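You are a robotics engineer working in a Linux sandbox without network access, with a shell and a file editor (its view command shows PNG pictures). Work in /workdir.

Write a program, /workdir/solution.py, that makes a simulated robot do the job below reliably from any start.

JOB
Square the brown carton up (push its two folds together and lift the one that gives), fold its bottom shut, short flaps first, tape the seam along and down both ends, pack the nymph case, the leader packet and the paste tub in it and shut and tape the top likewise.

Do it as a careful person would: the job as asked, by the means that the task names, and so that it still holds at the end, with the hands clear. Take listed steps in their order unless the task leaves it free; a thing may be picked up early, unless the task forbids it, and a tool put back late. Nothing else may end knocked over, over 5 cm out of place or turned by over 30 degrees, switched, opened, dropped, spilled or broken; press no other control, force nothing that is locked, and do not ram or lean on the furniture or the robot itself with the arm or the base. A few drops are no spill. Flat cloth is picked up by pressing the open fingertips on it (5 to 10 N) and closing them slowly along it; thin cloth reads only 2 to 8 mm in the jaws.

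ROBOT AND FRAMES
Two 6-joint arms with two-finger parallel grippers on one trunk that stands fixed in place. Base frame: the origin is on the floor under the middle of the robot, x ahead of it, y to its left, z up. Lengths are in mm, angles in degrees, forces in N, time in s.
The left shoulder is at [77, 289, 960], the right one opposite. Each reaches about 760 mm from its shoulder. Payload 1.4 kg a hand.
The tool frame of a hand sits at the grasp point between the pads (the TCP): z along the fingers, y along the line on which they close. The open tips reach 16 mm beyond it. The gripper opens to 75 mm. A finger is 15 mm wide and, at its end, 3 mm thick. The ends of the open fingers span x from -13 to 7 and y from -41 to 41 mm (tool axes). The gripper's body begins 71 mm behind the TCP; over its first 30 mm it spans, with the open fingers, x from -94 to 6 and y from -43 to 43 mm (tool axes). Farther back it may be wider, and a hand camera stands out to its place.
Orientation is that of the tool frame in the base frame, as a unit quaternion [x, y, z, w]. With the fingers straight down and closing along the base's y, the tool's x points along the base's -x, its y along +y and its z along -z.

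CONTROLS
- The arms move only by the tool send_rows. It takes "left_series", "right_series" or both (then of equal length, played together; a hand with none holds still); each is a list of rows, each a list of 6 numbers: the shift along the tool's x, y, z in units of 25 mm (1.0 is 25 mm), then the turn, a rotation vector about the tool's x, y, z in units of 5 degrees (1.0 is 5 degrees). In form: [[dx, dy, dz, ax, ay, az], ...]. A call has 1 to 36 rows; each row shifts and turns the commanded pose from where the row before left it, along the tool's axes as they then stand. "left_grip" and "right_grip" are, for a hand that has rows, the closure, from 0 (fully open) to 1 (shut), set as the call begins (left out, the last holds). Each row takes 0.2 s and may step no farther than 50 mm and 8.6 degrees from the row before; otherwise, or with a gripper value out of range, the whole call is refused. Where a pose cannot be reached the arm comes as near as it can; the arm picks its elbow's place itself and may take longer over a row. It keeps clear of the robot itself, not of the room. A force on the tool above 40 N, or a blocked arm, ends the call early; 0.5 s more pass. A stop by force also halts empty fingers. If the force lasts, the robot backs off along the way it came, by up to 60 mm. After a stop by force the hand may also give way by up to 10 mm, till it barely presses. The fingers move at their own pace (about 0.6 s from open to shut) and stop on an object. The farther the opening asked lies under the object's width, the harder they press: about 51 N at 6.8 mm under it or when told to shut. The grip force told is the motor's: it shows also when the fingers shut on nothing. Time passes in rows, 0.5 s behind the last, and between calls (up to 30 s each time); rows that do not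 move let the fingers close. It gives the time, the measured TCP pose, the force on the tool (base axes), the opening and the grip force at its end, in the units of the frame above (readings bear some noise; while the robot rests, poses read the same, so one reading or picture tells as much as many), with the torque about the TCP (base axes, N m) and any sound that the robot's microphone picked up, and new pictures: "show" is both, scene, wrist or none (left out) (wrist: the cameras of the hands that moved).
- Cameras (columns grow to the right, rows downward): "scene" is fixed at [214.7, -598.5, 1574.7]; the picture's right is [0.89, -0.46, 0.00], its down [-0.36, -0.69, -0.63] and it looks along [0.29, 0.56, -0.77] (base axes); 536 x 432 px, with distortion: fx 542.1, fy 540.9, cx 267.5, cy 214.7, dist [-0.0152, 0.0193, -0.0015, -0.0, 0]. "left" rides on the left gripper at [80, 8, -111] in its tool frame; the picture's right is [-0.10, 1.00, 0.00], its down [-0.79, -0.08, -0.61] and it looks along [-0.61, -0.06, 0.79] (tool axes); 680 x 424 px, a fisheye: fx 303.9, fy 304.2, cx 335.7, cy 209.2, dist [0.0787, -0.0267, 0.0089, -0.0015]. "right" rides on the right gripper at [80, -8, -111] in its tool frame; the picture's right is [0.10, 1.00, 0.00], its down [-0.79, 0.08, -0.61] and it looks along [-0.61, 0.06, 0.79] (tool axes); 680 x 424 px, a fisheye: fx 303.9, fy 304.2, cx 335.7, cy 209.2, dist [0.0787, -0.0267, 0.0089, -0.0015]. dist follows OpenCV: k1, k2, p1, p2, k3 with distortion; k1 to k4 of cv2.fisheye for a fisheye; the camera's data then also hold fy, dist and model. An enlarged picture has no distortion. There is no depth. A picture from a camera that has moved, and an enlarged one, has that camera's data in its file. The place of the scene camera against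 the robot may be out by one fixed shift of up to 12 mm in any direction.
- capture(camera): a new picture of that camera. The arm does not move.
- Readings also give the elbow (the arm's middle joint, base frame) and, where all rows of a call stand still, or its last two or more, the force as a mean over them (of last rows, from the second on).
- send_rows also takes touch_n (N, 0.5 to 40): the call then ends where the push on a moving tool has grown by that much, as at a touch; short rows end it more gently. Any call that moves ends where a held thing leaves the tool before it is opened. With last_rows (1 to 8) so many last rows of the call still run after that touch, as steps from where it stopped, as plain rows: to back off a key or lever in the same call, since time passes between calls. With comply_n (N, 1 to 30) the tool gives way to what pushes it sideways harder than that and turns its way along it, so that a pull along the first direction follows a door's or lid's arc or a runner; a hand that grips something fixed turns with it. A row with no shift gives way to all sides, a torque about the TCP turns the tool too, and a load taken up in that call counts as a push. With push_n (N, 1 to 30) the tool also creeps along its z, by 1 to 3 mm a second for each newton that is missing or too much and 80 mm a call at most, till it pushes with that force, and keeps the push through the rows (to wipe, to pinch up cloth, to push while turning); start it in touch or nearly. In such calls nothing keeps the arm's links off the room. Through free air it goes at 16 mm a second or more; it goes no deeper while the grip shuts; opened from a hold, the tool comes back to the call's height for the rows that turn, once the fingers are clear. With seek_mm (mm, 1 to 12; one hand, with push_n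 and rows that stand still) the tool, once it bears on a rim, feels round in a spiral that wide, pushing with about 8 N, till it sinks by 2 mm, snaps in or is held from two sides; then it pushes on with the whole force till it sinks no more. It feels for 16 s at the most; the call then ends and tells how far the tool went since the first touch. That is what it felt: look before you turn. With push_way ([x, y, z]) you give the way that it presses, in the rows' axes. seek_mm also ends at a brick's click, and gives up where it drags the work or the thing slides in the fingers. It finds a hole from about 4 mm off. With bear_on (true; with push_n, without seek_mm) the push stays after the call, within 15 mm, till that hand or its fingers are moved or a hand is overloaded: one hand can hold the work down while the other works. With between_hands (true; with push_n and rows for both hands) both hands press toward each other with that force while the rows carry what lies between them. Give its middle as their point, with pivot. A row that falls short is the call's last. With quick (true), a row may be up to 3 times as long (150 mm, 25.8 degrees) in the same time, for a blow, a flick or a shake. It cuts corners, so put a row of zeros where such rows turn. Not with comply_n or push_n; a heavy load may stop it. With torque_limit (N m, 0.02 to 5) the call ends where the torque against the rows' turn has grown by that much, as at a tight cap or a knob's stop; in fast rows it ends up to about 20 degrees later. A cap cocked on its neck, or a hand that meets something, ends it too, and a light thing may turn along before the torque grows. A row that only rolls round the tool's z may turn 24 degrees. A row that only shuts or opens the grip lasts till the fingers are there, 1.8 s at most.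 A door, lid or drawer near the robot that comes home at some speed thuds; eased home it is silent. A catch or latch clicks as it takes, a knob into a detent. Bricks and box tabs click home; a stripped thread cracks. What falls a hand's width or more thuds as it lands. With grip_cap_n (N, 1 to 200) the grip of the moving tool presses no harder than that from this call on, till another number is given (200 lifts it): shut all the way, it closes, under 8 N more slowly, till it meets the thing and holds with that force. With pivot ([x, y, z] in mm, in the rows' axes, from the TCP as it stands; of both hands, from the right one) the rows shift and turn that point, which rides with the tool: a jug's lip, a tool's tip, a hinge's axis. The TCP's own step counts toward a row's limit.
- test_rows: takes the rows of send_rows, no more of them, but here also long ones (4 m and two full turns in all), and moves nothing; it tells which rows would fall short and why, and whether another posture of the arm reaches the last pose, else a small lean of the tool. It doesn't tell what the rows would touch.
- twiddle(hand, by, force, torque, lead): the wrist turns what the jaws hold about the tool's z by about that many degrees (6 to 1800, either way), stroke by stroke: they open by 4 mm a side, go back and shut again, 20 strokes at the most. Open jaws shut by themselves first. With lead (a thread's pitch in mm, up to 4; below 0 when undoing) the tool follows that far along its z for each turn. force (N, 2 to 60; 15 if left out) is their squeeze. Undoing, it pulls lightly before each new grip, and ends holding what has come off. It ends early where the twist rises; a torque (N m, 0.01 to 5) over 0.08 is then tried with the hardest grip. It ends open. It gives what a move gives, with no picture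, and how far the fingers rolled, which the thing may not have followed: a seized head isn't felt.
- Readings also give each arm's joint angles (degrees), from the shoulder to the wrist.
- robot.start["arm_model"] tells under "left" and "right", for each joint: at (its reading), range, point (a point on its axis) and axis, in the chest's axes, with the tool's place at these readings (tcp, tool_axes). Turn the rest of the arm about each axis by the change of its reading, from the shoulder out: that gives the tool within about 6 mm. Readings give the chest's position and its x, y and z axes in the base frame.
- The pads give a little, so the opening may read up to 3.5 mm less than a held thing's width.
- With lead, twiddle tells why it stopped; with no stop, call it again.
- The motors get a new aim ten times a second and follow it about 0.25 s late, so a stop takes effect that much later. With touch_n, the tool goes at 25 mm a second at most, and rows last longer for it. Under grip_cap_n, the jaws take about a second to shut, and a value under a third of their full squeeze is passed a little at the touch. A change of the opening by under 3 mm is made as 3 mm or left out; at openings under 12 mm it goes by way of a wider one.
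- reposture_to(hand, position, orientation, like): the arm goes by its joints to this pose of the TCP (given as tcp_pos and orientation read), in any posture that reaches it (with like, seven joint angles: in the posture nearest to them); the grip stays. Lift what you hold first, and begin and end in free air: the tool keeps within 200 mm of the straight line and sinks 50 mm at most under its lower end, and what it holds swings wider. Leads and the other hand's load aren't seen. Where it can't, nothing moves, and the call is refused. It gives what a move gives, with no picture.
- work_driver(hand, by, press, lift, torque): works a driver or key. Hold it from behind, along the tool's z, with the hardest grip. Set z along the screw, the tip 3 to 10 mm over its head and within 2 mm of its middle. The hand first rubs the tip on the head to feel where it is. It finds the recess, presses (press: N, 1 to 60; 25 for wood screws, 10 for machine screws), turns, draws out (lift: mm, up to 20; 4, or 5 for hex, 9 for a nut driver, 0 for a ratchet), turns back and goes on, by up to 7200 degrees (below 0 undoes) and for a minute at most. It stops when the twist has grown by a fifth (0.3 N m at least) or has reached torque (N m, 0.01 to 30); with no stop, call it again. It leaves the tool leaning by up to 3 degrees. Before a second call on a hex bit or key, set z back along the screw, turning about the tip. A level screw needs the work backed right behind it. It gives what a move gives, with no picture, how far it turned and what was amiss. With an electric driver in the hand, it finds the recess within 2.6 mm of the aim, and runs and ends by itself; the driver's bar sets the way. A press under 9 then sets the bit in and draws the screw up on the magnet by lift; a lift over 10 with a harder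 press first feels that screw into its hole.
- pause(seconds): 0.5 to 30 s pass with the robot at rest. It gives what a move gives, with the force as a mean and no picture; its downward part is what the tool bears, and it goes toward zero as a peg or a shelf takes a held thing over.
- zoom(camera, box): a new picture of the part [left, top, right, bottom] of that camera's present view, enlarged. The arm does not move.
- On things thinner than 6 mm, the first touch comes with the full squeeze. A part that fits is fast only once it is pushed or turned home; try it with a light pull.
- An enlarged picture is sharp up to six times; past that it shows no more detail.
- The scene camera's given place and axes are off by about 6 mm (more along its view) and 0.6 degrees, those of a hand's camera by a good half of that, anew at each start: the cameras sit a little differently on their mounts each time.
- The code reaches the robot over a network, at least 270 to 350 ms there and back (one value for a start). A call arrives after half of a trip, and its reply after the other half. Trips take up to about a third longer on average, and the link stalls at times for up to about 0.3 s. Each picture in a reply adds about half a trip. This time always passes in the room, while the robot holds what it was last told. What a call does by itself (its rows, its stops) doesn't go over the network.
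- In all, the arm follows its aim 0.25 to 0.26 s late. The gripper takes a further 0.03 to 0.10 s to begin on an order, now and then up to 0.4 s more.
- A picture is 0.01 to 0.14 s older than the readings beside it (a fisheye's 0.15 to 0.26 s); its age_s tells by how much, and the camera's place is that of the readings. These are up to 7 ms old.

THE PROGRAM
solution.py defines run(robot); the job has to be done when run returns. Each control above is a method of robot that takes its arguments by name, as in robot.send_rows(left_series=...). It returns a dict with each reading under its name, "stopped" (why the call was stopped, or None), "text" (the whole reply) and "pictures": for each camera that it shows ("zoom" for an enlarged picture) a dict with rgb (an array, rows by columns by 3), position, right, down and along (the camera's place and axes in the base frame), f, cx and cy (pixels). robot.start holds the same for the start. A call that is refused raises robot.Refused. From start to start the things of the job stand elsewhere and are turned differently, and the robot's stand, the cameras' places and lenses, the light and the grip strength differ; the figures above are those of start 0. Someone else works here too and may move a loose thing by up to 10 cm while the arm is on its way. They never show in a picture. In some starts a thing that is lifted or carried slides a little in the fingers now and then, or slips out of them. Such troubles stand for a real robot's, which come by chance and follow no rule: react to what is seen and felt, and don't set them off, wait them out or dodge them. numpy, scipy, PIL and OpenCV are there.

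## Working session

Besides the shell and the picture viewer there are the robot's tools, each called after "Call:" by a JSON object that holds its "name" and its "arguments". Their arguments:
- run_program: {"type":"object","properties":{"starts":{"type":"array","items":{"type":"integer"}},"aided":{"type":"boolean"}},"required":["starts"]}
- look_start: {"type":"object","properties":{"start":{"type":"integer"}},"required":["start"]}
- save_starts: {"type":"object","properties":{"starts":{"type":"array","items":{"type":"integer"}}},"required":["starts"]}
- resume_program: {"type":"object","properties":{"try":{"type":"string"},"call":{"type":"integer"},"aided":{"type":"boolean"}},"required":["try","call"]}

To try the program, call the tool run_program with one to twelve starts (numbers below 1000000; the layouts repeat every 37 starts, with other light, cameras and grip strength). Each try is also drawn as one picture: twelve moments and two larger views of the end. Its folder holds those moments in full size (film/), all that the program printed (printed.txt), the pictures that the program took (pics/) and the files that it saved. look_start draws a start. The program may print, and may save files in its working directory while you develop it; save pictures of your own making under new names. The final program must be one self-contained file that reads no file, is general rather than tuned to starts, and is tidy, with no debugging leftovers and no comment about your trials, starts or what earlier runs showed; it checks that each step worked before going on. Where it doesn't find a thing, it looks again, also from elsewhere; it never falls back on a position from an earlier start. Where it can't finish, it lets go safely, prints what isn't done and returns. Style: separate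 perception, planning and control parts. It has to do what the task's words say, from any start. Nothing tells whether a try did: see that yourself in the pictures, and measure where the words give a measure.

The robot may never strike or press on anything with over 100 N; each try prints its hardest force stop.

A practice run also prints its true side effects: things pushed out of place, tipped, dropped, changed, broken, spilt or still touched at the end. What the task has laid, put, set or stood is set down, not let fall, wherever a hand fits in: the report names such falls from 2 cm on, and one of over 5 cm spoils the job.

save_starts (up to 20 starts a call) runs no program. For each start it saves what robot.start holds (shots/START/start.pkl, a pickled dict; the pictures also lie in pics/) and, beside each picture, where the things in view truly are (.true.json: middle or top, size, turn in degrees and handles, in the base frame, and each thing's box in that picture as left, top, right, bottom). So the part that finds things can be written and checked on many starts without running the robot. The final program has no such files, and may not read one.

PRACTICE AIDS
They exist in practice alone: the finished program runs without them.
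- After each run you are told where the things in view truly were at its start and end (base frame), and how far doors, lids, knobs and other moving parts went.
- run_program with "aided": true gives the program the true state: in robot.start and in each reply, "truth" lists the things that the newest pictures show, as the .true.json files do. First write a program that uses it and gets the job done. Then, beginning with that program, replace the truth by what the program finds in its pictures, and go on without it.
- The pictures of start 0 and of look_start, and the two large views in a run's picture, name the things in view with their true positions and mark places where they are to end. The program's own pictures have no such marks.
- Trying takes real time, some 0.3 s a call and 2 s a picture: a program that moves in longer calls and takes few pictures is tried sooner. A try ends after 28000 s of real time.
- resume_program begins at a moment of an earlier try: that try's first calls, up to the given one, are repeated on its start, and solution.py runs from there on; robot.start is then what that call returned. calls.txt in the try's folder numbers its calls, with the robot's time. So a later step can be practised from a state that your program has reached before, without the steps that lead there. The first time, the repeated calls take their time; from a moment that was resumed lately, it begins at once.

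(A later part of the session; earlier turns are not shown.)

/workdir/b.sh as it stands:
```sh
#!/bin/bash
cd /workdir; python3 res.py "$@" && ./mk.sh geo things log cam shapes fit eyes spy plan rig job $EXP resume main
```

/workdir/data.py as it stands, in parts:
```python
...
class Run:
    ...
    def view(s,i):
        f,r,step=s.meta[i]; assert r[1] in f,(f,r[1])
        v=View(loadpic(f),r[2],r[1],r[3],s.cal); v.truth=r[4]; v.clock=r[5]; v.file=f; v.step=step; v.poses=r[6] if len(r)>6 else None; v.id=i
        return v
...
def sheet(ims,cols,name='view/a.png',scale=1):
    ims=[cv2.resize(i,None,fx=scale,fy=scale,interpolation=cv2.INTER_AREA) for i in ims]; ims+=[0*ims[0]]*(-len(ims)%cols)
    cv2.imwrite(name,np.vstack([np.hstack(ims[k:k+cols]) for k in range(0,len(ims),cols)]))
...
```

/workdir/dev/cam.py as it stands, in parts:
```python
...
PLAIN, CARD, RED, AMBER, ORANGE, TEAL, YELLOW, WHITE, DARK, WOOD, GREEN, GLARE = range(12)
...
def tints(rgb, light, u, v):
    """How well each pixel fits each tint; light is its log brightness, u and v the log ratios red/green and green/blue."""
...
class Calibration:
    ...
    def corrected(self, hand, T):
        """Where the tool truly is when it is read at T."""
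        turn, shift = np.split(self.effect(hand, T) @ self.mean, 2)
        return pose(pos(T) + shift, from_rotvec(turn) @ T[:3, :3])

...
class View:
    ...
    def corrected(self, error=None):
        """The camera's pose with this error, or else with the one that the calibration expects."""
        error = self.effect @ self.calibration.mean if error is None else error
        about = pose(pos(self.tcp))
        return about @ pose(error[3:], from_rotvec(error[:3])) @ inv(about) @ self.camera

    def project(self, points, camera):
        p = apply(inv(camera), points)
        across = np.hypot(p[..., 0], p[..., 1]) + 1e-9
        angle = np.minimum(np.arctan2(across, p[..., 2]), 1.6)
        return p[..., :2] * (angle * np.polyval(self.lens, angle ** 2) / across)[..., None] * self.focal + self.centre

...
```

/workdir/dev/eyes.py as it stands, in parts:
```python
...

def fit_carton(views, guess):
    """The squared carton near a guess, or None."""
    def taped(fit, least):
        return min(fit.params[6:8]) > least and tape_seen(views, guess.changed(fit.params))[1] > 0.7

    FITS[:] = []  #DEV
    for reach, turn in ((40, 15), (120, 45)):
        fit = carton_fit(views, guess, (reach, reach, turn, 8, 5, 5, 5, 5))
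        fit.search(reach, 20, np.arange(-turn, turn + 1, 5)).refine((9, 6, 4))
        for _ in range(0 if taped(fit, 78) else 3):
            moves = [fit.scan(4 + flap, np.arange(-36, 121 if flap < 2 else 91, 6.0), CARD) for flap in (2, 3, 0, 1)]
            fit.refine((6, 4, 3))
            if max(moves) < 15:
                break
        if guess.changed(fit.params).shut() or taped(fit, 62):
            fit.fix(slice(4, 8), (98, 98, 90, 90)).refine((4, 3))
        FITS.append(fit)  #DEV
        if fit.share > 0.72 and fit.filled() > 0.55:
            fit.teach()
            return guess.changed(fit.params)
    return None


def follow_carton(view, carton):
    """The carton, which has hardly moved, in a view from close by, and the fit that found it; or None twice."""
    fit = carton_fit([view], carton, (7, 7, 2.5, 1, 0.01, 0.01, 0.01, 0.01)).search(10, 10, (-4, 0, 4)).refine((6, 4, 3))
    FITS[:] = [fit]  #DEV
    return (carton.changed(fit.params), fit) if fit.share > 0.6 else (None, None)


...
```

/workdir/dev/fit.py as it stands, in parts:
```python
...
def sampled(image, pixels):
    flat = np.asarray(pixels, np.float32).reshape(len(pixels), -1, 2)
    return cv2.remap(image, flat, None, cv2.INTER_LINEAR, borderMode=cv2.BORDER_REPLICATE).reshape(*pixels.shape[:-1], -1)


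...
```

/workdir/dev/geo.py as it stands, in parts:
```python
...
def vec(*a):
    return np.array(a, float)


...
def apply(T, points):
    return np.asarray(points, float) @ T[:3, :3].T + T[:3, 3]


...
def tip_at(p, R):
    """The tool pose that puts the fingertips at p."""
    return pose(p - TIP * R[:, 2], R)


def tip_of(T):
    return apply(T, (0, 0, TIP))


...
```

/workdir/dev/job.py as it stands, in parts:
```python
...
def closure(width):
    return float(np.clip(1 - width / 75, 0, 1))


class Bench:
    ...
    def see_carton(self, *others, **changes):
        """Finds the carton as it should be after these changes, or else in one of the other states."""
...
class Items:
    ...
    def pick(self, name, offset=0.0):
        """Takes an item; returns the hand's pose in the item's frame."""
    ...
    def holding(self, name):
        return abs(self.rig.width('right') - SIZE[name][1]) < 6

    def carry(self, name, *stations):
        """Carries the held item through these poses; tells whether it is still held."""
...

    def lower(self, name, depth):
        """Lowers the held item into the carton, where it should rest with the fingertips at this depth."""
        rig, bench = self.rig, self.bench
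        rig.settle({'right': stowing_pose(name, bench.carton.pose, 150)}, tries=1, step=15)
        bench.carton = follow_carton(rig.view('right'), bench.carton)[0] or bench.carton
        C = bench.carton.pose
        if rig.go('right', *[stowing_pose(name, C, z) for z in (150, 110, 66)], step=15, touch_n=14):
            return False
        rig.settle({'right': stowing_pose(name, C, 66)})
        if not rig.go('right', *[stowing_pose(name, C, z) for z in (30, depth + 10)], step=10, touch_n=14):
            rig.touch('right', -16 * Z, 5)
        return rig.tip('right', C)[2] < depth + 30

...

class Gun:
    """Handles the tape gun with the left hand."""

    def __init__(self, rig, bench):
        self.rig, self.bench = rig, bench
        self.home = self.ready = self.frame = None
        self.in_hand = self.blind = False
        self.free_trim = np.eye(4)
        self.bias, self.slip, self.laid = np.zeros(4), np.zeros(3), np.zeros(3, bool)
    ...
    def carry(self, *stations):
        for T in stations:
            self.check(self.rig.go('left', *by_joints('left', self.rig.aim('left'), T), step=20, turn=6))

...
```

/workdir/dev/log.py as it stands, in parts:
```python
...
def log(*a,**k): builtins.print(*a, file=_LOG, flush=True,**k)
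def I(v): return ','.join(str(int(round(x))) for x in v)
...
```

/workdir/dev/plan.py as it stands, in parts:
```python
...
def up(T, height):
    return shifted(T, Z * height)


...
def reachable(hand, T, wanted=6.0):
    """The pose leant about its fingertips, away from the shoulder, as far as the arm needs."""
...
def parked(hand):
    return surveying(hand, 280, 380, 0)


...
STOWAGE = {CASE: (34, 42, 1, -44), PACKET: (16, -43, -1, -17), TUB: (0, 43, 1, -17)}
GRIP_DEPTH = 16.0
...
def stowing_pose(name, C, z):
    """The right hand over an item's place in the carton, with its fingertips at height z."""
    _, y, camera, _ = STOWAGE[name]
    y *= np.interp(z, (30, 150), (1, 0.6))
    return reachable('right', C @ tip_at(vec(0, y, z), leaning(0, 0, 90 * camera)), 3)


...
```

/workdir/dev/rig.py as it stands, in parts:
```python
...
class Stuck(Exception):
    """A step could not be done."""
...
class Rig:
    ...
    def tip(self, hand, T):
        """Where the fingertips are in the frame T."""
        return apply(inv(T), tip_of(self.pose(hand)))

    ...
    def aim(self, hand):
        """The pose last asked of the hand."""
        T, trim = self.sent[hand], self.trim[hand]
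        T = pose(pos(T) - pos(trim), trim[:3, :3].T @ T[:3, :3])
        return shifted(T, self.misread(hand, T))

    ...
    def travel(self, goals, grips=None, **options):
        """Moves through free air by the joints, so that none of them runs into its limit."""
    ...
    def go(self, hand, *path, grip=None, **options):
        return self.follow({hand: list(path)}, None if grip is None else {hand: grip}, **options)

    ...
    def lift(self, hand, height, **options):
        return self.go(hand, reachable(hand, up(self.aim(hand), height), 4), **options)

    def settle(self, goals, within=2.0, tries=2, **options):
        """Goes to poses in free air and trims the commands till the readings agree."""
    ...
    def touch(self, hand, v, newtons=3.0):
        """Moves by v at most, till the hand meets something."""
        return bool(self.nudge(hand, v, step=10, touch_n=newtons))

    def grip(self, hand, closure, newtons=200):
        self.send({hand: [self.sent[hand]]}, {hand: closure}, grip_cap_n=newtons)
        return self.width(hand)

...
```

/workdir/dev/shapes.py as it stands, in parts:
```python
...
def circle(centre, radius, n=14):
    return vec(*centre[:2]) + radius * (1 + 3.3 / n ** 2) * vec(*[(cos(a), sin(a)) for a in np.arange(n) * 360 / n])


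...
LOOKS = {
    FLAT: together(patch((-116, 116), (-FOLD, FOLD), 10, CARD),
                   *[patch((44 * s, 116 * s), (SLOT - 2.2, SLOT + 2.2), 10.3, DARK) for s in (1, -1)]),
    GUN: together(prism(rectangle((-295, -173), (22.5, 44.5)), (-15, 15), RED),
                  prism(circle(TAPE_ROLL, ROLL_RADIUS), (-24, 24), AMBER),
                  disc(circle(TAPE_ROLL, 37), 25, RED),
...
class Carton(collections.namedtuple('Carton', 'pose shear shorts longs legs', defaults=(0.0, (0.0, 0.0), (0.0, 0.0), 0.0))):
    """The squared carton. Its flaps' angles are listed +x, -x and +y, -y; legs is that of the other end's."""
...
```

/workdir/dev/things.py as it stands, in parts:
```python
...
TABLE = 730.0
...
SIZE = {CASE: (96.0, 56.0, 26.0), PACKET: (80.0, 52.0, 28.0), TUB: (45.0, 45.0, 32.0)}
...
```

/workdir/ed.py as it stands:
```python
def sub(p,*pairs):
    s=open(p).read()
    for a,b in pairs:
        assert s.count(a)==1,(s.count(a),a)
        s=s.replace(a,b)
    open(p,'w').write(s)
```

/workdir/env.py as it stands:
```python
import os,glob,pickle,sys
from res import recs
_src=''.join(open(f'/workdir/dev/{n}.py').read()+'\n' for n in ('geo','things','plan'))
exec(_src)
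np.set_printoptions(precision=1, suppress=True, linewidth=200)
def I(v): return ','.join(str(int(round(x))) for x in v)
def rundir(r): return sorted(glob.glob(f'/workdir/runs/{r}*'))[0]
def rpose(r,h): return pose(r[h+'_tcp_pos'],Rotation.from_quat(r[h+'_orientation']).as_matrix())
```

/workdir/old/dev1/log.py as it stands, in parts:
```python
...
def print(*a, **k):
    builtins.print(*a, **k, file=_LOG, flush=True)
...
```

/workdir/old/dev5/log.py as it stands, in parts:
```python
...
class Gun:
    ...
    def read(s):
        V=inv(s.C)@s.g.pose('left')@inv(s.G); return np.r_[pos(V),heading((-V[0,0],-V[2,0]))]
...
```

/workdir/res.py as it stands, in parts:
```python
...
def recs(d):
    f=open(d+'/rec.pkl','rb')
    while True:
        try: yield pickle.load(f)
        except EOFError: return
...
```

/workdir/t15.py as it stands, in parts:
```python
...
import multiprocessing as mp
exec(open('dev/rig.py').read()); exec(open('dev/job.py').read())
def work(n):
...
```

```bash
cd /workdir; export OMP_NUM_THREADS=1; cat > t21.py <<'E'
from data import *
ims=[]
for run in ('087_start1','087_start37','087_start59','087_start7'):
    R=Run(run); S=[r[1] for r in recs(R.dir) if r[0]=='state']; R.cal.mean=S[-1]['cal'][0]
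    for fn,ids,args,res,step in R.calls:
        if fn=='inside':
            v=R.view(ids[0]); name,K=args; C=K[0]; im=v.rgb[:,:,::-1].copy()
            off,y,cam,foot=STOWAGE[name]
            p=v.project(apply(C,(0,y-cam*off,foot+SIZE[name][2])),v.corrected()); cv2.circle(im,tuple(p.astype(int)),4,(255,0,255),-1)
            ims.append(im[20:330,110:570])
sheet(ims,3,scale=0.85)
E
python3 t21.py
```

```text
(no output)
```

View /workdir/view/a.png

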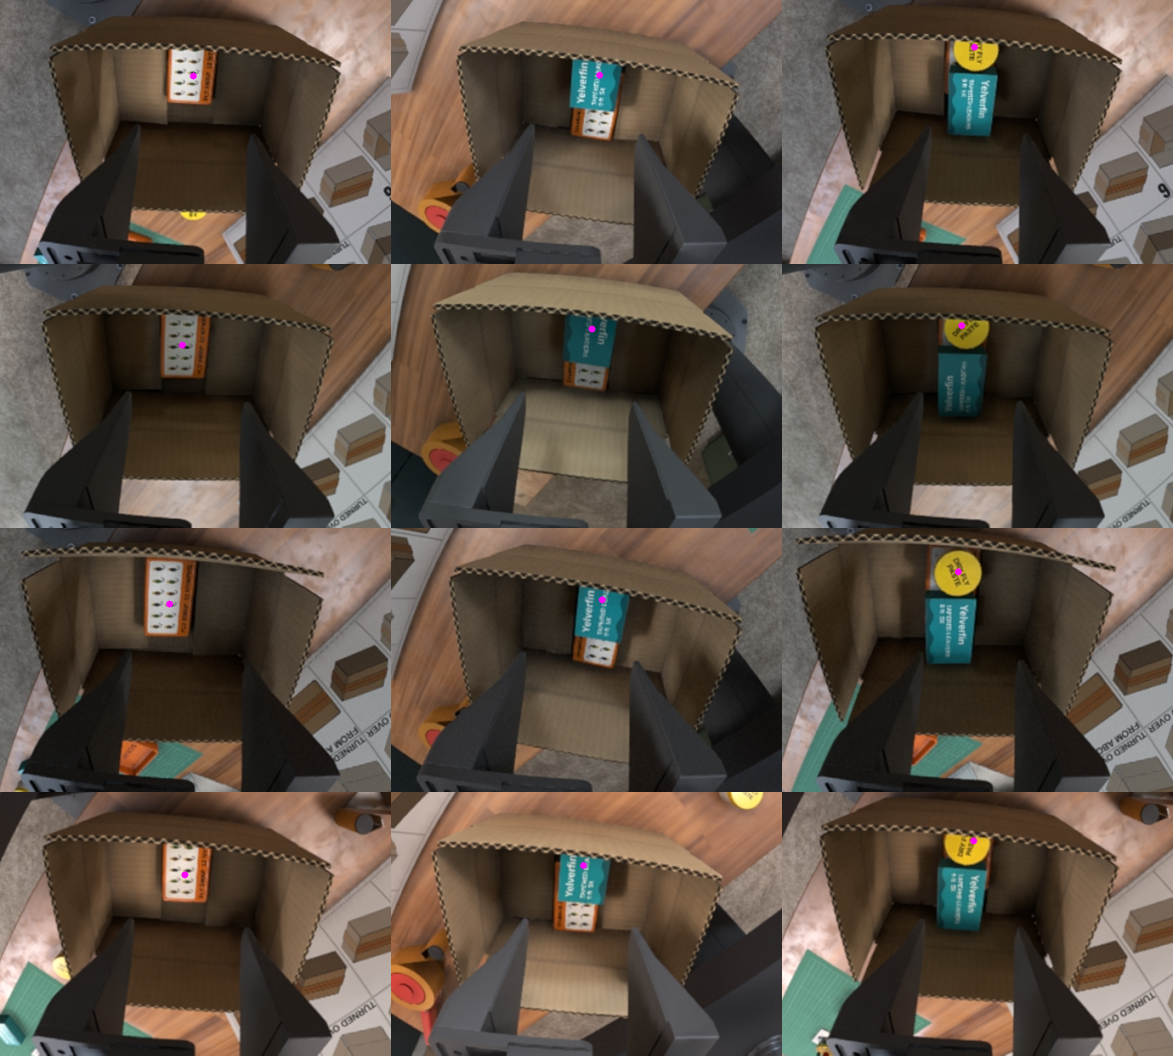

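```bash
cd /workdir; export OMP_NUM_THREADS=1; cat > e1.py <<'E'
from ed import sub
s=open('dev/job.py').read()
a=s.index("    def lower(self, name, depth):"); b=s.index("class Gun:")
s=s[:a]+'''    def lower(self, name):
        """Lowers the held item into the carton; tells whether it has come to rest there or has left the fingers."""
        rig, bench = self.rig, self.bench
        depth = STOWAGE[name][3] + SIZE[name][2] - GRIP_DEPTH
        rig.settle({'right': stowing_pose(name, bench.carton.pose, 150)}, tries=1, step=15)
        bench.carton = follow_carton(rig.view('right'), bench.carton)[0] or bench.carton
        C = bench.carton.pose
        if not rig.go('right', *[stowing_pose(name, C, z) for z in (150, 110, 66)], step=15, touch_n=14):
            rig.settle({'right': stowing_pose(name, C, 66)})
            if not rig.go('right', *[stowing_pose(name, C, z) for z in (30, depth + 10)], step=10, touch_n=14):
                rig.touch('right', -16 * Z, 5)
        return rig.tip('right', C)[2] < depth + 30 or not self.holding(name)

    def leave_inside(self, name):
        """Lets go and withdraws upward; tells whether the item lies in the carton."""
        rig, carton, set_down = self.rig, self.bench.carton, self.holding(name)
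        tip, self.held = rig.tip('right', carton.pose), None
        log('stowed', name, I(tip), set_down)  #DEV
        if np.linalg.norm(tip[:2]) > 150:
            return False
        rig.grip('right', closure(SIZE[name][1] + 10))
        rig.go('right', *[stowing_pose(name, carton.pose, z) for z in (30, 100, 150) if z > min(tip[2], 140)], step=20)
        return set_down or lies_inside(rig.view('right'), carton, name)

    def stow(self, name):
        """Lays an item on the carton's middle strip, which the short flaps leave free."""
        rig, bench, packed = self.rig, self.bench, False
        for _ in range(4):
            C = bench.carton.pose
            rig.travel({'left': parked('left')})
            grasp = self.pick(name, STOWAGE[name][0])
            over = stowing_pose(name, C, 150)
            beside = [reachable('right', tip_at(vec(C[0, 3] + 5, C[1, 3] - 195, z), rig.aim('right')[:3, :3]))
                      for z in (TABLE + 75, tip_of(over)[2])]
            if not self.carry(name, *beside, over) or any(self.lower(name) for _ in range(3)):
                packed = self.leave_inside(name)
            elif self.carry(name, over, *beside[::-1]):
                self.set_down(name, bench.items[name], grasp)
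            rig.go('right', up(rig.aim('right'), max(0.0, over[2, 3] - rig.aim('right')[2, 3])))
            bench.see_carton()
            if packed:
                del bench.items[name]
                return
        raise Stuck(f'the {name} could not be packed')


'''+s[b:]
s=s.replace("""            rig.go('right', up(rig.aim('right'), max(0.0, over[2, 3] - rig.aim('right')[2, 3])))
""","""            if not packed:
                rig.lift('right', max(0.0, over[2, 3] - rig.aim('right')[2, 3]))
""")
open('dev/job.py','w').write(s)
sub('dev/eyes.py',("def fit_carton(views, guess):",'''def lies_inside(view, carton, name):
    """Tells whether a view into the open carton shows an item's colours."""
    points = apply(carton.pose, [(x, y, -10) for x in range(-84, 85, 4) for y in range(-60, 61, 4)])
    shown = sampled(view.tints[np.setdiff1d(LOOKS[name][1], PLAIN)].max(0), view.project(points, view.corrected()))
    return 16 * (shown > 0.7).sum() > 0.2 * SIZE[name][0] * SIZE[name][1]


def fit_carton(views, guess):'''))
E
python3 e1.py; cat > t21.py <<'E'
from data import *
for run in ('087_start1','087_start37','087_start59','087_start7'):
    R=Run(run); S=[r[1] for r in recs(R.dir) if r[0]=='state']; R.cal.mean=S[-1]['cal'][0]; s=run
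    for fn,ids,args,res,step in R.calls:
        if fn=='inside':
            v=R.view(ids[0]); name,K=args; K=Carton(*K); s+=' |'
            points = apply(K.pose, [(x, y, -10) for x in range(-84, 85, 4) for y in range(-60, 61, 4)])
            for n in SIZE:
                shown = sampled(v.tints[np.setdiff1d(LOOKS[n][1], PLAIN)].max(0), v.project(points, v.corrected()))
                s+=f' {16*(shown>0.7).sum()/SIZE[n][0]/SIZE[n][1]:.2f}'
    print(s)
E
python3 t21.py; ./b.sh - 0 9
```

```text
087_start1 | 0.60 0.00 0.00 | 0.33 0.81 0.00 | 0.01 0.97 0.71
087_start37 | 0.53 0.00 0.00 | 0.09 0.80 0.00 | 0.02 0.88 0.73
087_start59 | 0.78 0.00 0.00 | 0.28 0.91 0.00 | 0.02 1.00 1.07
087_start7 | 0.62 0.00 0.02 | 0.35 0.46 0.00 | 0.02 0.69 0.77
```

Call:
{"name": "run_program", "arguments": {"starts": [71,4,5,8,12,14,23,31], "aided": true}}

```text
start 71: the program ran to its end; ended at 1375 s after 593 calls; force stops 0; side effects: none; picture: runs/094_start71/film.png
truly, at the start (base frame, mm): nymph case middle [733.0, -157.0, 743.0], turned -100.0 degrees; brown carton inside top [477.0, 252.0, 803.0], turned -88.0 degrees; leader packet middle [545.0, -88.0, 744.0], turned 62.0 degrees; paste tub middle [456.0, -47.0, 746.0], turned -73.0 degrees; brown carton left bottom flap middle [438.0, 280.0, 738.0], turned to 0.0 degrees (shut 90.0, open 0.0); brown carton front bottom flap middle [436.0, 250.0, 732.0], turned to 0.0 degrees (shut 90.0, open 0.0); spool nut middle [560.0, -455.0, 775.0], turned -90.0 degrees; brown carton left wall middle [516.0, 283.0, 738.0], turned to 2.0 degrees (shut 90.0, open 0.0); reel spool middle [560.0, -455.0, 759.0], turned -130.0 degrees; brown carton back bottom flap middle [441.0, 110.0, 741.0],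 turned to 0.0 degrees (shut 90.0, open 0.0); reel frame middle [566.0, -455.0, 754.0], turned -90.0 degrees; brown carton right bottom flap middle [447.0, 80.0, 734.0], turned to -0.0 degrees (shut 90.0, open 0.0); brown carton back wall middle [523.0, 114.0, 741.0], turned to 178.0 degrees (shut 90.0, open 0.0); brown carton left top flap middle [593.0, 287.0, 738.0], turned to 0.0 degrees (shut 90.0, open 0.0); brown carton front top flap middle [598.0, 257.0, 732.0], turned to 0.0 degrees (shut 90.0, open 0.0); brown carton right wall middle [524.0, 83.0, 734.0], turned to 2.0 degrees (shut 90.0, open 0.0)
truly, at the end (base frame, mm): brown carton middle [416.0, 71.0, 777.0], turned 28.0 degrees; spool nut middle [560.0, -455.0, 775.0], turned -90.0 degrees; reel spool middle [560.0, -455.0, 759.0], turned -130.0 degrees; reel frame middle [566.0, -455.0, 754.0], turned -90.0 degrees; scrap tray middle [560.0, -255.0, 741.0], turned -87.0 degrees; brown carton left wall middle [362.0, -39.0, 777.0], turned to 87.8 degrees (shut 90.0, open 0.0); brown carton front top flap middle [432.0, 39.0, 823.0], turned to 90.7 degrees (shut 90.0, open 0.0); brown carton left top flap middle [392.0, -22.0, 811.0], turned to 103.5 degrees (shut 90.0, open 0.0); red tape gun middle [582.0, 522.0, 759.0], turned -12.0 degrees
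truly, parts that move: brown carton left bottom flap turns from 90 (shut) to 0 (open) degrees: 0 at the start, 0 to 162.7 on the way, 95.5 at the end; brown carton front bottom flap turns from 90 (shut) to 0 (open) degrees: 0 at the start, -9.1 to 90.6 on the way, 90 at the end; brown carton left wall turns from 90 (shut) to 0 (open) degrees: 2 at the start, 2 to 135 on the way, 87.8 at the end; brown carton back bottom flap turns from 90 (shut) to 0 (open) degrees: 0 at the start, -15 to 90.5 on the way, 90 at the end; brown carton right bottom flap turns from 90 (shut) to 0 (open) degrees: -0 at the start, -0 to 156.6 on the way, 91.8 at the end; brown carton back wall turns from 90 (shut) to 0 (open) degrees: 178 at the start, 45 to 178 on the way, 92.2 at the end; brown carton left top flap turns from 90 (shut) to 0 (open) degrees: 0 at the start, 0 to 170.7 on the way, 103.5 at the end; brown carton front top flap turns from 90 (shut) to 0 (open) degrees: 0 at the start, -12.6 to 90.8 on the way, 90.7 at the end

start 4: the program ran to its end; ended at 1287 s after 562 calls; force stops 1, the hardest at 50 N; side effects: none; picture: runs/094_start4/film.png
truly, at the start (base frame, mm): brown carton middle [385.0, 180.0, 732.0], turned -90.0 degrees; nymph case middle [525.0, -198.0, 743.0], turned -67.0 degrees; brown carton inside top [345.0, 180.0, 803.0], turned -90.0 degrees; leader packet middle [388.0, -249.0, 744.0], turned -156.0 degrees; paste tub middle [273.0, -220.0, 746.0], turned 48.0 degrees; brown carton right bottom flap middle [308.0, 10.0, 734.0], turned to -0.0 degrees (shut 90.0, open 0.0); brown carton back bottom flap middle [304.0, 40.0, 741.0], turned to 0.0 degrees (shut 90.0, open 0.0); brown carton back wall middle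 [385.0, 40.0, 741.0], turned to 178.0 degrees (shut 90.0, open 0.0); brown carton front bottom flap middle [304.0, 180.0, 732.0], turned to 0.0 degrees (shut 90.0, open 0.0); brown carton left bottom flap middle [308.0, 210.0, 738.0], turned to 0.0 degrees (shut 90.0, open 0.0); brown carton back top flap middle [466.0, 40.0, 741.0], turned to 0.0 degrees (shut 90.0, open 0.0); brown carton left wall middle [385.0, 210.0, 738.0], turned to 2.0 degrees (shut 90.0, open 0.0); brown carton left top flap middle [462.0, 210.0, 738.0], turned to 0.0 degrees (shut 90.0, open 0.0); brown carton front top flap middle [466.0, 180.0, 732.0], turned to 0.0 degrees (shut 90.0, open 0.0); scrap tray middle [410.0, -355.0, 741.0], turned -87.0 degrees; carton leaflet middle [649.0, 110.0, 863.0], turned -90.0 degrees
truly, at the end (base frame, mm): brown carton middle [323.0, 123.0, 777.0], turned 38.0 degrees; red tape gun middle [406.0, 417.0, 759.0], turned 0.0 degrees; scrap tray middle [410.0, -355.0, 741.0], turned -87.0 degrees; spool nut middle [410.0, -555.0, 775.0], turned -90.0 degrees; reel spool middle [410.0, -555.0, 759.0], turned -130.0 degrees; brown carton front top flap middle [345.0, 95.0, 823.0], turned to 90.5 degrees (shut 90.0, open 0.0); reel frame middle [416.0, -555.0, 754.0], turned -90.0 degrees; brown carton right top flap middle [416.0, 107.0, 815.0], turned to 96.8 degrees (shut 90.0, open 0.0); brown carton right wall middle [445.0, 127.0, 777.0], turned to 92.5 degrees (shut 90.0, open 0.0); brown carton front bottom flap middle [345.0, 95.0, 732.0], turned to 90.0 degrees (shut 90.0, open 0.0); brown carton back top flap middle [384.0, 34.0, 823.0], turned to 90.0 degrees (shut 90.0, open 0.0); brown carton left top flap middle [313.0, 22.0, 810.0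], turned to 104.2 degrees (shut 90.0, open 0.0)
truly, parts that move: brown carton right bottom flap turns from 90 (shut) to 0 (open) degrees: -0 at the start, -0 to 163.7 on the way, 96.4 at the end; brown carton back bottom flap turns from 90 (shut) to 0 (open) degrees: 0 at the start, -20.8 to 90.2 on the way, 90 at the end; brown carton back wall turns from 90 (shut) to 0 (open) degrees: 178 at the start, 45 to 178 on the way, 87.5 at the end; brown carton front bottom flap turns from 90 (shut) to 0 (open) degrees: 0 at the start, -3.2 to 90.9 on the way, 90 at the end; brown carton left bottom flap turns from 90 (shut) to 0 (open) degrees: 0 at the start, 0 to 159.8 on the way, 94.2 at the end; brown carton back top flap turns from 90 (shut) to 0 (open) degrees: 0 at the start, -11.2 to 90 on the way, 90 at the end; brown carton left wall turns from 90 (shut) to 0 (open) degrees: 2 at the start, 2 to 135 on the way, 92.5 at the end; brown carton left top flap turns from 90 (shut) to 0 (open) degrees: 0 at the start, -0.3 to 171.9 on the way, 104.2 at the end

start 5: the program ran to its end; ended at 953 s after 425 calls; force stops 0; side effects: none; picture: runs/094_start5/film.png
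truly, at the start (base frame, mm): brown carton middle [465.0, 113.0, 732.0], turned -76.0 degrees; nymph case middle [674.0, -245.0, 743.0], turned -110.0 degrees; brown carton inside top [427.0, 104.0, 803.0], turned -76.0 degrees; leader packet middle [564.0, -214.0, 744.0], turned 142.0 degrees; paste tub middle [338.0, -233.0, 746.0], turned 150.0 degrees; spool nut middle [510.0, -555.0, 775.0], turned -90.0 degrees; brown carton left bottom flap middle [383.0, 125.0, 738.0], turned to 0.0 degrees (shut 90.0, open 0.0); reel spool middle [510.0, -555.0, 759.0], turned -130.0 degrees; brown carton front bottom flap middle [386.0, 94.0, 732.0], turned to 0.0 degrees (shut 90.0, open 0.0); reel frame middle [516.0, -555.0, 754.0], turned -90.0 degrees; brown carton left wall middle [458.0, 143.0, 738.0], turned to 2.0 degrees (shut 90.0, open 0.0); brown carton back bottom flap middle [419.0, -42.0, 741.0], turned to 0.0 degrees (shut 90.0, open 0.0); scrap tray middle [510.0, -355.0, 741.0], turned -87.0 degrees; brown carton left top flap middle [534.0, 161.0, 738.0], turned to 0.0 degrees (shut 90.0, open 0.0); brown carton right bottom flap middle [430.0, -70.0, 734.0], turned to -0.0 degrees (shut 90.0, open 0.0); brown carton back wall middle [498.0, -23.0, 741.0], turned to 178.0 degrees (shut 90.0, open 0.0)
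truly, at the end (base frame, mm): brown carton middle [363.0, 95.0, 777.0], turned 35.0 degrees; nymph case middle [392.0, 46.0, 749.0], turned 125.0 degrees; leader packet middle [373.0, -552.0, 744.0], turned 141.0 degrees; paste tub middle [338.0, -233.0, 746.0], turned 150.0 degrees; red tape gun middle [449.0, 422.0, 759.0], turned -59.0 degrees; brown carton front top flap middle [362.0, 95.0, 859.0], turned to -1.4 degrees (shut 90.0, open 0.0); scrap tray middle [510.0, -355.0, 741.0], turned -87.0 degrees; spool nut middle [510.0, -555.0, 775.0], turned -90.0 degrees; brown carton right top flap middle [490.0, 96.0, 855.0], turned to 0.1 degrees (shut 90.0, open 0.0); reel spool middle [510.0, -555.0, 759.0], turned -130.0 degrees; brown carton left top flap middle [323.0, -21.0, 855.0], turned to 1.2 degrees (shut 90.0, open 0.0); reel frame middle [516.0, -555.0, 754.0], turned -90.0 degrees; brown carton right wall middle [490.0, 96.0, 777.0], turned to 87.5 degrees (shut 90.0, open 0.0); brown carton back top flap middle [450.0, -20.0, 859.0], turned to -0.5 degrees (shut 90.0, open 0.0); brown carton left wall middle [323.0, -21.0, 777.0], turned to 87.5 degrees (shut 90.0, open 0.0)
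truly, parts that move: brown carton left bottom flap turns from 90 (shut) to 0 (open) degrees: 0 at the start, 0 to 162.4 on the way, 90.7 at the end; brown carton front bottom flap turns from 90 (shut) to 0 (open) degrees: 0 at the start, -3.6 to 90.6 on the way, 90.4 at the end; brown carton left wall turns from 90 (shut) to 0 (open) degrees: 2 at the start, 2 to 135 on the way, 87.5 at the end; brown carton back bottom flap turns from 90 (shut) to 0 (open) degrees: 0 at the start, -20.7 to 90.5 on the way, 90.2 at the end; brown carton left top flap turns from 90 (shut) to 0 (open) degrees: 0 at the start, 0 to 1.3 on the way, 1.2 at the end; brown carton right bottom flap turns from 90 (shut) to 0 (open) degrees: -0 at the start, -0 to 155.5 on the way, 91.6 at the end; brown carton back wall turns from 90 (shut) to 0 (open) degrees: 178 at the start, 45 to 178 on the way, 92.5 at the end; brown carton front top flap turns from 90 (shut) to 0 (open) degrees: 0 at the start, -12.1 to 2.3 on the way, -1.4 at the end
failed pack the items the leader packet could not be picked up

start 8: the program ran to its end; ended at 1449 s after 642 calls; force stops 0; side effects: none; picture: runs/094_start8/film.png
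truly, at the start (base frame, mm): nymph case middle [421.0, -62.0, 743.0], turned 90.0 degrees; brown carton inside top [447.0, 267.0, 803.0], turned -93.0 degrees; leader packet middle [382.0, -199.0, 744.0], turned -83.0 degrees; paste tub middle [514.0, -43.0, 746.0], turned -161.0 degrees; brown carton front bottom flap middle [405.0, 269.0, 732.0], turned to 0.0 degrees (shut 90.0, open 0.0); brown carton back bottom flap middle [398.0, 130.0, 741.0], turned to 0.0 degrees (shut 90.0, open 0.0); brown carton left bottom flap middle [410.0, 299.0, 738.0], turned to 0.0 degrees (shut 90.0, open 0.0); brown carton right bottom flap middle [401.0, 99.0, 734.0], turned to -0.0 degrees (shut 90.0, open 0.0); brown carton left wall middle [488.0, 296.0, 738.0], turned to 2.0 degrees (shut 90.0, open 0.0); brown carton back wall middle [479.0, 126.0, 741.0], turned to 178.0 degrees (shut 90.0, open 0.0); brown carton right wall middle [478.0, 95.0, 734.0], turned to 2.0 degrees (shut 90.0, open 0.0); spool nut middle [510.0, -505.0, 775.0], turned -90.0 degrees; brown carton left top flap middle [565.0, 292.0, 738.0], turned to 0.0 degrees (shut 90.0, open 0.0); brown carton front top flap middle [567.0, 262.0, 732.0], turned to 0.0 degrees (shut 90.0, open 0.0); brown carton back top flap middle [561.0, 122.0, 741.0], turned to 0.0 degrees (shut 90.0, open 0.0); reel spool middle [510.0, -505.0, 759.0], turned -130.0 degrees
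truly, at the end (base frame, mm): brown carton middle [364.0, 94.0, 777.0], turned 32.0 degrees; brown carton inside top [402.0, 33.0, 738.0], turned 32.0 degrees; spool nut middle [510.0, -505.0, 775.0], turned -90.0 degrees; reel spool middle [510.0, -505.0, 759.0], turned -130.0 degrees; scrap tray middle [510.0, -305.0, 741.0], turned -87.0 degrees; brown carton front top flap middle [383.0, 64.0, 823.0], turned to 90.5 degrees (shut 90.0, open 0.0); reel frame middle [516.0, -505.0, 754.0], turned -90.0 degrees; red tape gun middle [533.0, 463.0, 759.0], turned -1.0 degrees; brown carton right top flap middle [462.0, 69.0, 816.0], turned to 94.8 degrees (shut 90.0, open 0.0); brown carton right wall middle [492.0, 89.0, 777.0], turned to 87.3 degrees (shut 90.0, open 0.0); brown carton left top flap middle [347.0, 1.0, 812.0], turned to 101.5 degrees (shut 90.0, open 0.0); brown carton left wall middle [319.0, -19.0, 777.0], turned to 87.3 degrees (shut 90.0, open 0.0); brown carton front bottom flap middle [383.0, 64.0, 732.0], turned to 90.0 degrees (shut 90.0, open 0.0)
truly, parts that move: brown carton front bottom flap turns from 90 (shut) to 0 (open) degrees: 0 at the start, -9.6 to 90.5 on the way, 90 at the end; brown carton back bottom flap turns from 90 (shut) to 0 (open) degrees: 0 at the start, -19.2 to 90.4 on the way, 90 at the end; brown carton left bottom flap turns from 90 (shut) to 0 (open) degrees: 0 at the start, 0 to 165.1 on the way, 96.8 at the end; brown carton right bottom flap turns from 90 (shut) to 0 (open) degrees: -0 at the start, -0 to 151.9 on the way, 89.7 at the end; brown carton left wall turns from 90 (shut) to 0 (open) degrees: 2 at the start, 2 to 135 on the way, 87.3 at the end; brown carton back wall turns from 90 (shut)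 to 0 (open) degrees: 178 at the start, 45 to 178 on the way, 92.7 at the end; brown carton right wall turns from 90 (shut) to 0 (open) degrees: 2 at the start, 2 to 135 on the way, 87.3 at the end; brown carton left top flap turns from 90 (shut) to 0 (open) degrees: 0 at the start, 0 to 167.4 on the way, 101.5 at the end

start 12: the program ran to its end; ended at 1310 s after 571 calls; force stops 0; side effects: none; picture: runs/094_start12/film.png
truly, at the start (base frame, mm): brown carton middle [407.0, 189.0, 732.0], turned -79.0 degrees; nymph case middle [347.0, -264.0, 743.0], turned 180.0 degrees; brown carton inside top [368.0, 181.0, 803.0], turned -79.0 degrees; leader packet middle [440.0, -130.0, 744.0], turned 142.0 degrees; paste tub middle [287.0, -144.0, 746.0], turned 120.0 degrees; brown carton back bottom flap middle [354.0, 36.0, 741.0], turned to 0.0 degrees (shut 90.0, open 0.0); brown carton back wall middle [434.0, 52.0, 741.0], turned to 178.0 degrees (shut 90.0, open 0.0); brown carton left bottom flap middle [325.0, 203.0, 738.0], turned to 0.0 degrees (shut 90.0, open 0.0); brown carton front bottom flap middle [327.0, 173.0, 732.0], turned to 0.0 degrees (shut 90.0, open 0.0); brown carton left wall middle [401.0, 218.0, 738.0], turned to 2.0 degrees (shut 90.0, open 0.0); brown carton back top flap middle [514.0, 68.0, 741.0], turned to 0.0 degrees (shut 90.0, open 0.0); brown carton left top flap middle [477.0, 234.0, 738.0], turned to 0.0 degrees (shut 90.0, open 0.0); brown carton front top flap middle [487.0, 205.0, 732.0], turned to 0.0 degrees (shut 90.0, open 0.0); scrap tray middle [460.0, -355.0, 741.0], turned -87.0 degrees; carton leaflet middle [673.0, 98.0, 863.0], turned -93.0 degrees; red tape gun middle [506.0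, 401.0, 759.0], turned 0.0 degrees
truly, at the end (base frame, mm): brown carton middle [316.0, 95.0, 777.0], turned 40.0 degrees; scrap tray middle [460.0, -355.0, 741.0], turned -87.0 degrees; spool nut middle [460.0, -555.0, 775.0], turned -90.0 degrees; red tape gun middle [499.0, 396.0, 759.0], turned 1.0 degrees; reel spool middle [460.0, -555.0, 759.0], turned -130.0 degrees; brown carton front top flap middle [339.0, 68.0, 823.0], turned to 90.7 degrees (shut 90.0, open 0.0); reel frame middle [466.0, -555.0, 754.0], turned -90.0 degrees; brown carton right top flap middle [416.0, 83.0, 814.0], turned to 97.9 degrees (shut 90.0, open 0.0); brown carton right wall middle [443.0, 107.0, 777.0], turned to 87.7 degrees (shut 90.0, open 0.0); brown carton back top flap middle [389.0, 16.0, 823.0], turned to 90.6 degrees (shut 90.0, open 0.0); brown carton front bottom flap middle [339.0, 68.0, 732.0], turned to 90.0 degrees (shut 90.0, open 0.0); brown carton left wall middle [286.0, -23.0, 777.0], turned to 87.7 degrees (shut 90.0, open 0.0); brown carton left top flap middle [312.0, 0.0, 811.0], turned to 103.6 degrees (shut 90.0, open 0.0)
truly, parts that move: brown carton back bottom flap turns from 90 (shut) to 0 (open) degrees: 0 at the start, -21 to 90.6 on the way, 90 at the end; brown carton back wall turns from 90 (shut) to 0 (open) degrees: 178 at the start, 45 to 178 on the way, 92.3 at the end; brown carton left bottom flap turns from 90 (shut) to 0 (open) degrees: 0 at the start, 0 to 161.8 on the way, 89.7 at the end; brown carton front bottom flap turns from 90 (shut) to 0 (open) degrees: 0 at the start, -5 to 90.6 on the way, 90 at the end; brown carton left wall turns from 90 (shut) to 0 (open) degrees: 2 at the start, 2 to 135 on the way, 87.7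 at the end; brown carton back top flap turns from 90 (shut) to 0 (open) degrees: 0 at the start, -10.1 to 90.6 on the way, 90.6 at the end; brown carton left top flap turns from 90 (shut) to 0 (open) degrees: 0 at the start, 0 to 170.2 on the way, 103.6 at the end; brown carton front top flap turns from 90 (shut) to 0 (open) degrees: 0 at the start, -9.9 to 90.8 on the way, 90.7 at the end

start 14: the program ran to its end; ended at 1341 s after 581 calls; force stops 0; side effects: none; picture: runs/094_start14/film.png
truly, at the start (base frame, mm): brown carton middle [427.0, 113.0, 732.0], turned -83.0 degrees; nymph case middle [611.0, -216.0, 743.0], turned 90.0 degrees; brown carton inside top [388.0, 108.0, 803.0], turned -83.0 degrees; leader packet middle [507.0, -206.0, 744.0], turned -164.0 degrees; paste tub middle [393.0, -212.0, 746.0], turned -110.0 degrees; brown carton left bottom flap middle [347.0, 133.0, 738.0], turned to 0.0 degrees (shut 90.0, open 0.0); brown carton left wall middle [423.0, 143.0, 738.0], turned to 2.0 degrees (shut 90.0, open 0.0); brown carton front bottom flap middle [346.0, 103.0, 732.0], turned to 0.0 degrees (shut 90.0, open 0.0); brown carton left top flap middle [500.0, 152.0, 738.0], turned to 0.0 degrees (shut 90.0, open 0.0); brown carton right bottom flap middle [371.0, -66.0, 734.0], turned to -0.0 degrees (shut 90.0, open 0.0); brown carton front top flap middle [508.0, 123.0, 732.0], turned to 0.0 degrees (shut 90.0, open 0.0); brown carton back bottom flap middle [364.0, -36.0, 741.0], turned to 0.0 degrees (shut 90.0, open 0.0); brown carton back wall middle [444.0, -26.0, 741.0], turned to 178.0 degrees (shut 90.0, open 0.0); scrap tray middle [460.0, -405.0, 741.0], turned -87.0 degrees; brown carton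 back top flap middle [525.0, -16.0, 741.0], turned to 0.0 degrees (shut 90.0, open 0.0); red tape gun middle [467.0, 383.0, 759.0], turned -11.0 degrees
truly, at the end (base frame, mm): brown carton middle [349.0, 96.0, 777.0], turned 35.0 degrees; scrap tray middle [460.0, -405.0, 741.0], turned -87.0 degrees; red tape gun middle [466.0, 381.0, 759.0], turned -12.0 degrees; spool nut middle [460.0, -605.0, 775.0], turned -90.0 degrees; brown carton front top flap middle [370.0, 67.0, 822.0], turned to 90.9 degrees (shut 90.0, open 0.0); reel spool middle [460.0, -605.0, 759.0], turned -130.0 degrees; brown carton right top flap middle [447.0, 76.0, 815.0], turned to 97.0 degrees (shut 90.0, open 0.0); reel frame middle [466.0, -605.0, 754.0], turned -90.0 degrees; brown carton right wall middle [476.0, 97.0, 777.0], turned to 88.5 degrees (shut 90.0, open 0.0); brown carton left wall middle [308.0, -20.0, 777.0], turned to 88.5 degrees (shut 90.0, open 0.0); brown carton left top flap middle [336.0, 1.0, 811.0], turned to 102.9 degrees (shut 90.0, open 0.0); brown carton front bottom flap middle [370.0, 67.0, 732.0], turned to 90.0 degrees (shut 90.0, open 0.0); brown carton back top flap middle [414.0, 10.0, 823.0], turned to 90.7 degrees (shut 90.0, open 0.0)
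truly, parts that move: brown carton left bottom flap turns from 90 (shut) to 0 (open) degrees: 0 at the start, 0 to 154.4 on the way, 89.7 at the end; brown carton left wall turns from 90 (shut) to 0 (open) degrees: 2 at the start, 2 to 135 on the way, 88.5 at the end; brown carton front bottom flap turns from 90 (shut) to 0 (open) degrees: 0 at the start, -4.6 to 90.5 on the way, 90 at the end; brown carton left top flap turns from 90 (shut) to 0 (open) degrees: 0 at the start, 0 to 168.5 on the way, 102.9 at the end; brown carton right bottom flap turns from 90 (shut) to 0 (open) degrees: -0 at the start, -0 to 163.1 on the way, 95.9 at the end; brown carton front top flap turns from 90 (shut) to 0 (open) degrees: 0 at the start, -11.1 to 91 on the way, 90.9 at the end; brown carton back bottom flap turns from 90 (shut) to 0 (open) degrees: 0 at the start, -17.4 to 90 on the way, 90 at the end; brown carton back wall turns from 90 (shut) to 0 (open) degrees: 178 at the start, 45 to 178 on the way, 91.5 at the end

start 23: the program ran to its end; ended at 1354 s after 581 calls; force stops 0; side effects: none; picture: runs/094_start23/film.png
truly, at the start (base frame, mm): brown carton middle [370.0, 237.0, 732.0], turned -100.0 degrees; nymph case middle [349.0, -96.0, 743.0], turned -26.0 degrees; brown carton inside top [331.0, 244.0, 803.0], turned -100.0 degrees; leader packet middle [498.0, -118.0, 744.0], turned -70.0 degrees; paste tub middle [239.0, -94.0, 746.0], turned 105.0 degrees; brown carton right wall middle [341.0, 69.0, 734.0], turned to 2.0 degrees (shut 90.0, open 0.0); brown carton right top flap middle [418.0, 57.0, 734.0], turned to -0.0 degrees (shut 90.0, open 0.0); brown carton back wall middle [346.0, 99.0, 741.0], turned to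 178.0 degrees (shut 90.0, open 0.0); brown carton right bottom flap middle [265.0, 82.0, 734.0], turned to -0.0 degrees (shut 90.0, open 0.0); brown carton left bottom flap middle [298.0, 280.0, 738.0], turned to 0.0 degrees (shut 90.0, open 0.0); brown carton back top flap middle [427.0, 86.0, 741.0], turned to 0.0 degrees (shut 90.0, open 0.0); brown carton back bottom flap middle [266.0, 113.0, 741.0], turned to 0.0 degrees (shut 90.0, open 0.0); brown carton front bottom flap middle [290.0, 251.0, 732.0], turned to 0.0 degrees (shut 90.0, open 0.0); brown carton left wall middle [375.0, 267.0, 738.0], turned to 2.0 degrees (shut 90.0, open 0.0); brown carton left top flap middle [451.0, 254.0, 738.0], turned to 0.0 degrees (shut 90.0, open 0.0); scrap tray middle [410.0, -305.0, 741.0], turned -87.0 degrees
truly, at the end (base frame, mm): brown carton middle [310.0, 114.0, 777.0], turned 38.0 degrees; brown carton inside top [354.0, 57.0, 738.0], turned 38.0 degrees; spool nut middle [410.0, -505.0, 775.0], turned -90.0 degrees; red tape gun middle [395.0, 459.0, 759.0], turned 0.0 degrees; reel spool middle [410.0, -505.0, 759.0], turned -130.0 degrees; scrap tray middle [410.0, -305.0, 741.0], turned -87.0 degrees; reel frame middle [416.0, -505.0, 754.0], turned -90.0 degrees; brown carton front top flap middle [332.0, 85.0, 823.0], turned to 90.6 degrees (shut 90.0, open 0.0); brown carton right top flap middle [410.0, 98.0, 815.0], turned to 95.9 degrees (shut 90.0, open 0.0); brown carton right wall middle [437.0, 121.0, 777.0], turned to 87.2 degrees (shut 90.0, open 0.0); brown carton back top flap middle [381.0, 32.0, 823.0], turned to 90.5 degrees (shut 90.0, open 0.0); brown carton front bottom flap middle [332.0, 85.0, 732.0], turned to 90.0 degrees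 (shut 90.0, open 0.0); brown carton left top flap middle [302.0, 19.0, 811.0], turned to 102.9 degrees (shut 90.0, open 0.0); brook reel leaflet middle [649.0, -505.0, 863.0], turned -90.0 degrees
truly, parts that move: brown carton right wall turns from 90 (shut) to 0 (open) degrees: 2 at the start, 2 to 135 on the way, 87.2 at the end; brown carton right top flap turns from 90 (shut) to 0 (open) degrees: -0 at the start, -0.6 to 158 on the way, 95.9 at the end; brown carton back wall turns from 90 (shut) to 0 (open) degrees: 178 at the start, 45 to 178 on the way, 92.8 at the end; brown carton right bottom flap turns from 90 (shut) to 0 (open) degrees: -0 at the start, -0 to 161.5 on the way, 94.9 at the end; brown carton left bottom flap turns from 90 (shut) to 0 (open) degrees: 0 at the start, 0 to 164.2 on the way, 89.7 at the end; brown carton back top flap turns from 90 (shut) to 0 (open) degrees: 0 at the start, -11.9 to 90.5 on the way, 90.5 at the end; brown carton back bottom flap turns from 90 (shut) to 0 (open) degrees: 0 at the start, -18.4 to 90.6 on the way, 90 at the end; brown carton front bottom flap turns from 90 (shut) to 0 (open) degrees: 0 at the start, -4.6 to 90.6 on the way, 90 at the end

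start 31: the program ran to its end; ended at 1429 s after 632 calls; force stops 0; side effects: none; picture: runs/094_start31/film.png
truly, at the start (base frame, mm): brown carton middle [472.0, 224.0, 732.0], turned -97.0 degrees; nymph case middle [737.0, -190.0, 743.0], turned -146.0 degrees; brown carton inside top [432.0, 229.0, 803.0], turned -97.0 degrees; leader packet middle [566.0, -130.0, 744.0], turned -159.0 degrees; paste tub middle [610.0, -4.0, 746.0], turned 34.0 degrees; brown carton left bottom flap middle [398.0, 263.0, 738.0], turned to 0.0 degrees (shut 90.0, open 0.0); brown carton front bottom flap middle [391.0, 234.0, 732.0], turned to 0.0 degrees (shut 90.0, open 0.0); brown carton left wall middle [475.0, 254.0, 738.0], turned to 2.0 degrees (shut 90.0, open 0.0); brown carton back bottom flap middle [374.0, 95.0, 741.0], turned to 0.0 degrees (shut 90.0, open 0.0); spool nut middle [560.0, -505.0, 775.0], turned -90.0 degrees; brown carton back wall middle [454.0, 85.0, 741.0], turned to 178.0 degrees (shut 90.0, open 0.0); brown carton right bottom flap middle [374.0, 65.0, 734.0], turned to -0.0 degrees (shut 90.0, open 0.0); reel spool middle [560.0, -505.0, 759.0], turned -130.0 degrees; brown carton left top flap middle [552.0, 244.0, 738.0], turned to 0.0 degrees (shut 90.0, open 0.0); brown carton front top flap middle [552.0, 214.0, 732.0], turned to 0.0 degrees (shut 90.0, open 0.0); brown carton right wall middle [451.0, 55.0, 734.0], turned to 2.0 degrees (shut 90.0, open 0.0)
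truly, at the end (base frame, mm): brown carton middle [407.0, 77.0, 777.0], turned 29.0 degrees; spool nut middle [560.0, -505.0, 775.0], turned -90.0 degrees; reel spool middle [560.0, -505.0, 759.0], turned -130.0 degrees; scrap tray middle [560.0, -305.0, 741.0], turned -87.0 degrees; brown carton front top flap middle [424.0, 46.0, 823.0], turned to 90.6 degrees (shut 90.0, open 0.0); reel frame middle [566.0, -505.0, 754.0], turned -90.0 degrees; brown carton left wall middle [356.0, -34.0, 777.0], turned to 87.2 degrees (shut 90.0, open 0.0); brown carton left top flap middle [386.0, -16.0, 812.0], turned to 102.1 degrees (shut 90.0, open 0.0)
truly, parts that move: brown carton left bottom flap turns from 90 (shut) to 0 (open) degrees: 0 at the start, 0 to 164 on the way, 90.1 at the end; brown carton front bottom flap turns from 90 (shut) to 0 (open) degrees: 0 at the start, -5 to 90.6 on the way, 90 at the end; brown carton left wall turns from 90 (shut) to 0 (open) degrees: 2 at the start, 2 to 135 on the way, 87.2 at the end; brown carton back bottom flap turns from 90 (shut) to 0 (open) degrees: 0 at the start, -13.9 to 90.3 on the way, 90 at the end; brown carton back wall turns from 90 (shut) to 0 (open) degrees: 178 at the start, 45 to 178 on the way, 92.8 at the end; brown carton right bottom flap turns from 90 (shut) to 0 (open) degrees: -0 at the start, -0 to 153.9 on the way, 90.5 at the end; brown carton left top flap turns from 90 (shut) to 0 (open) degrees: 0 at the start, 0 to 167.9 on the way, 102.1 at the end; brown carton front top flap turns from 90 (shut) to 0 (open) degrees: 0 at the start, -13.3 to 90.7 on the way, 90.6 at the end
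```

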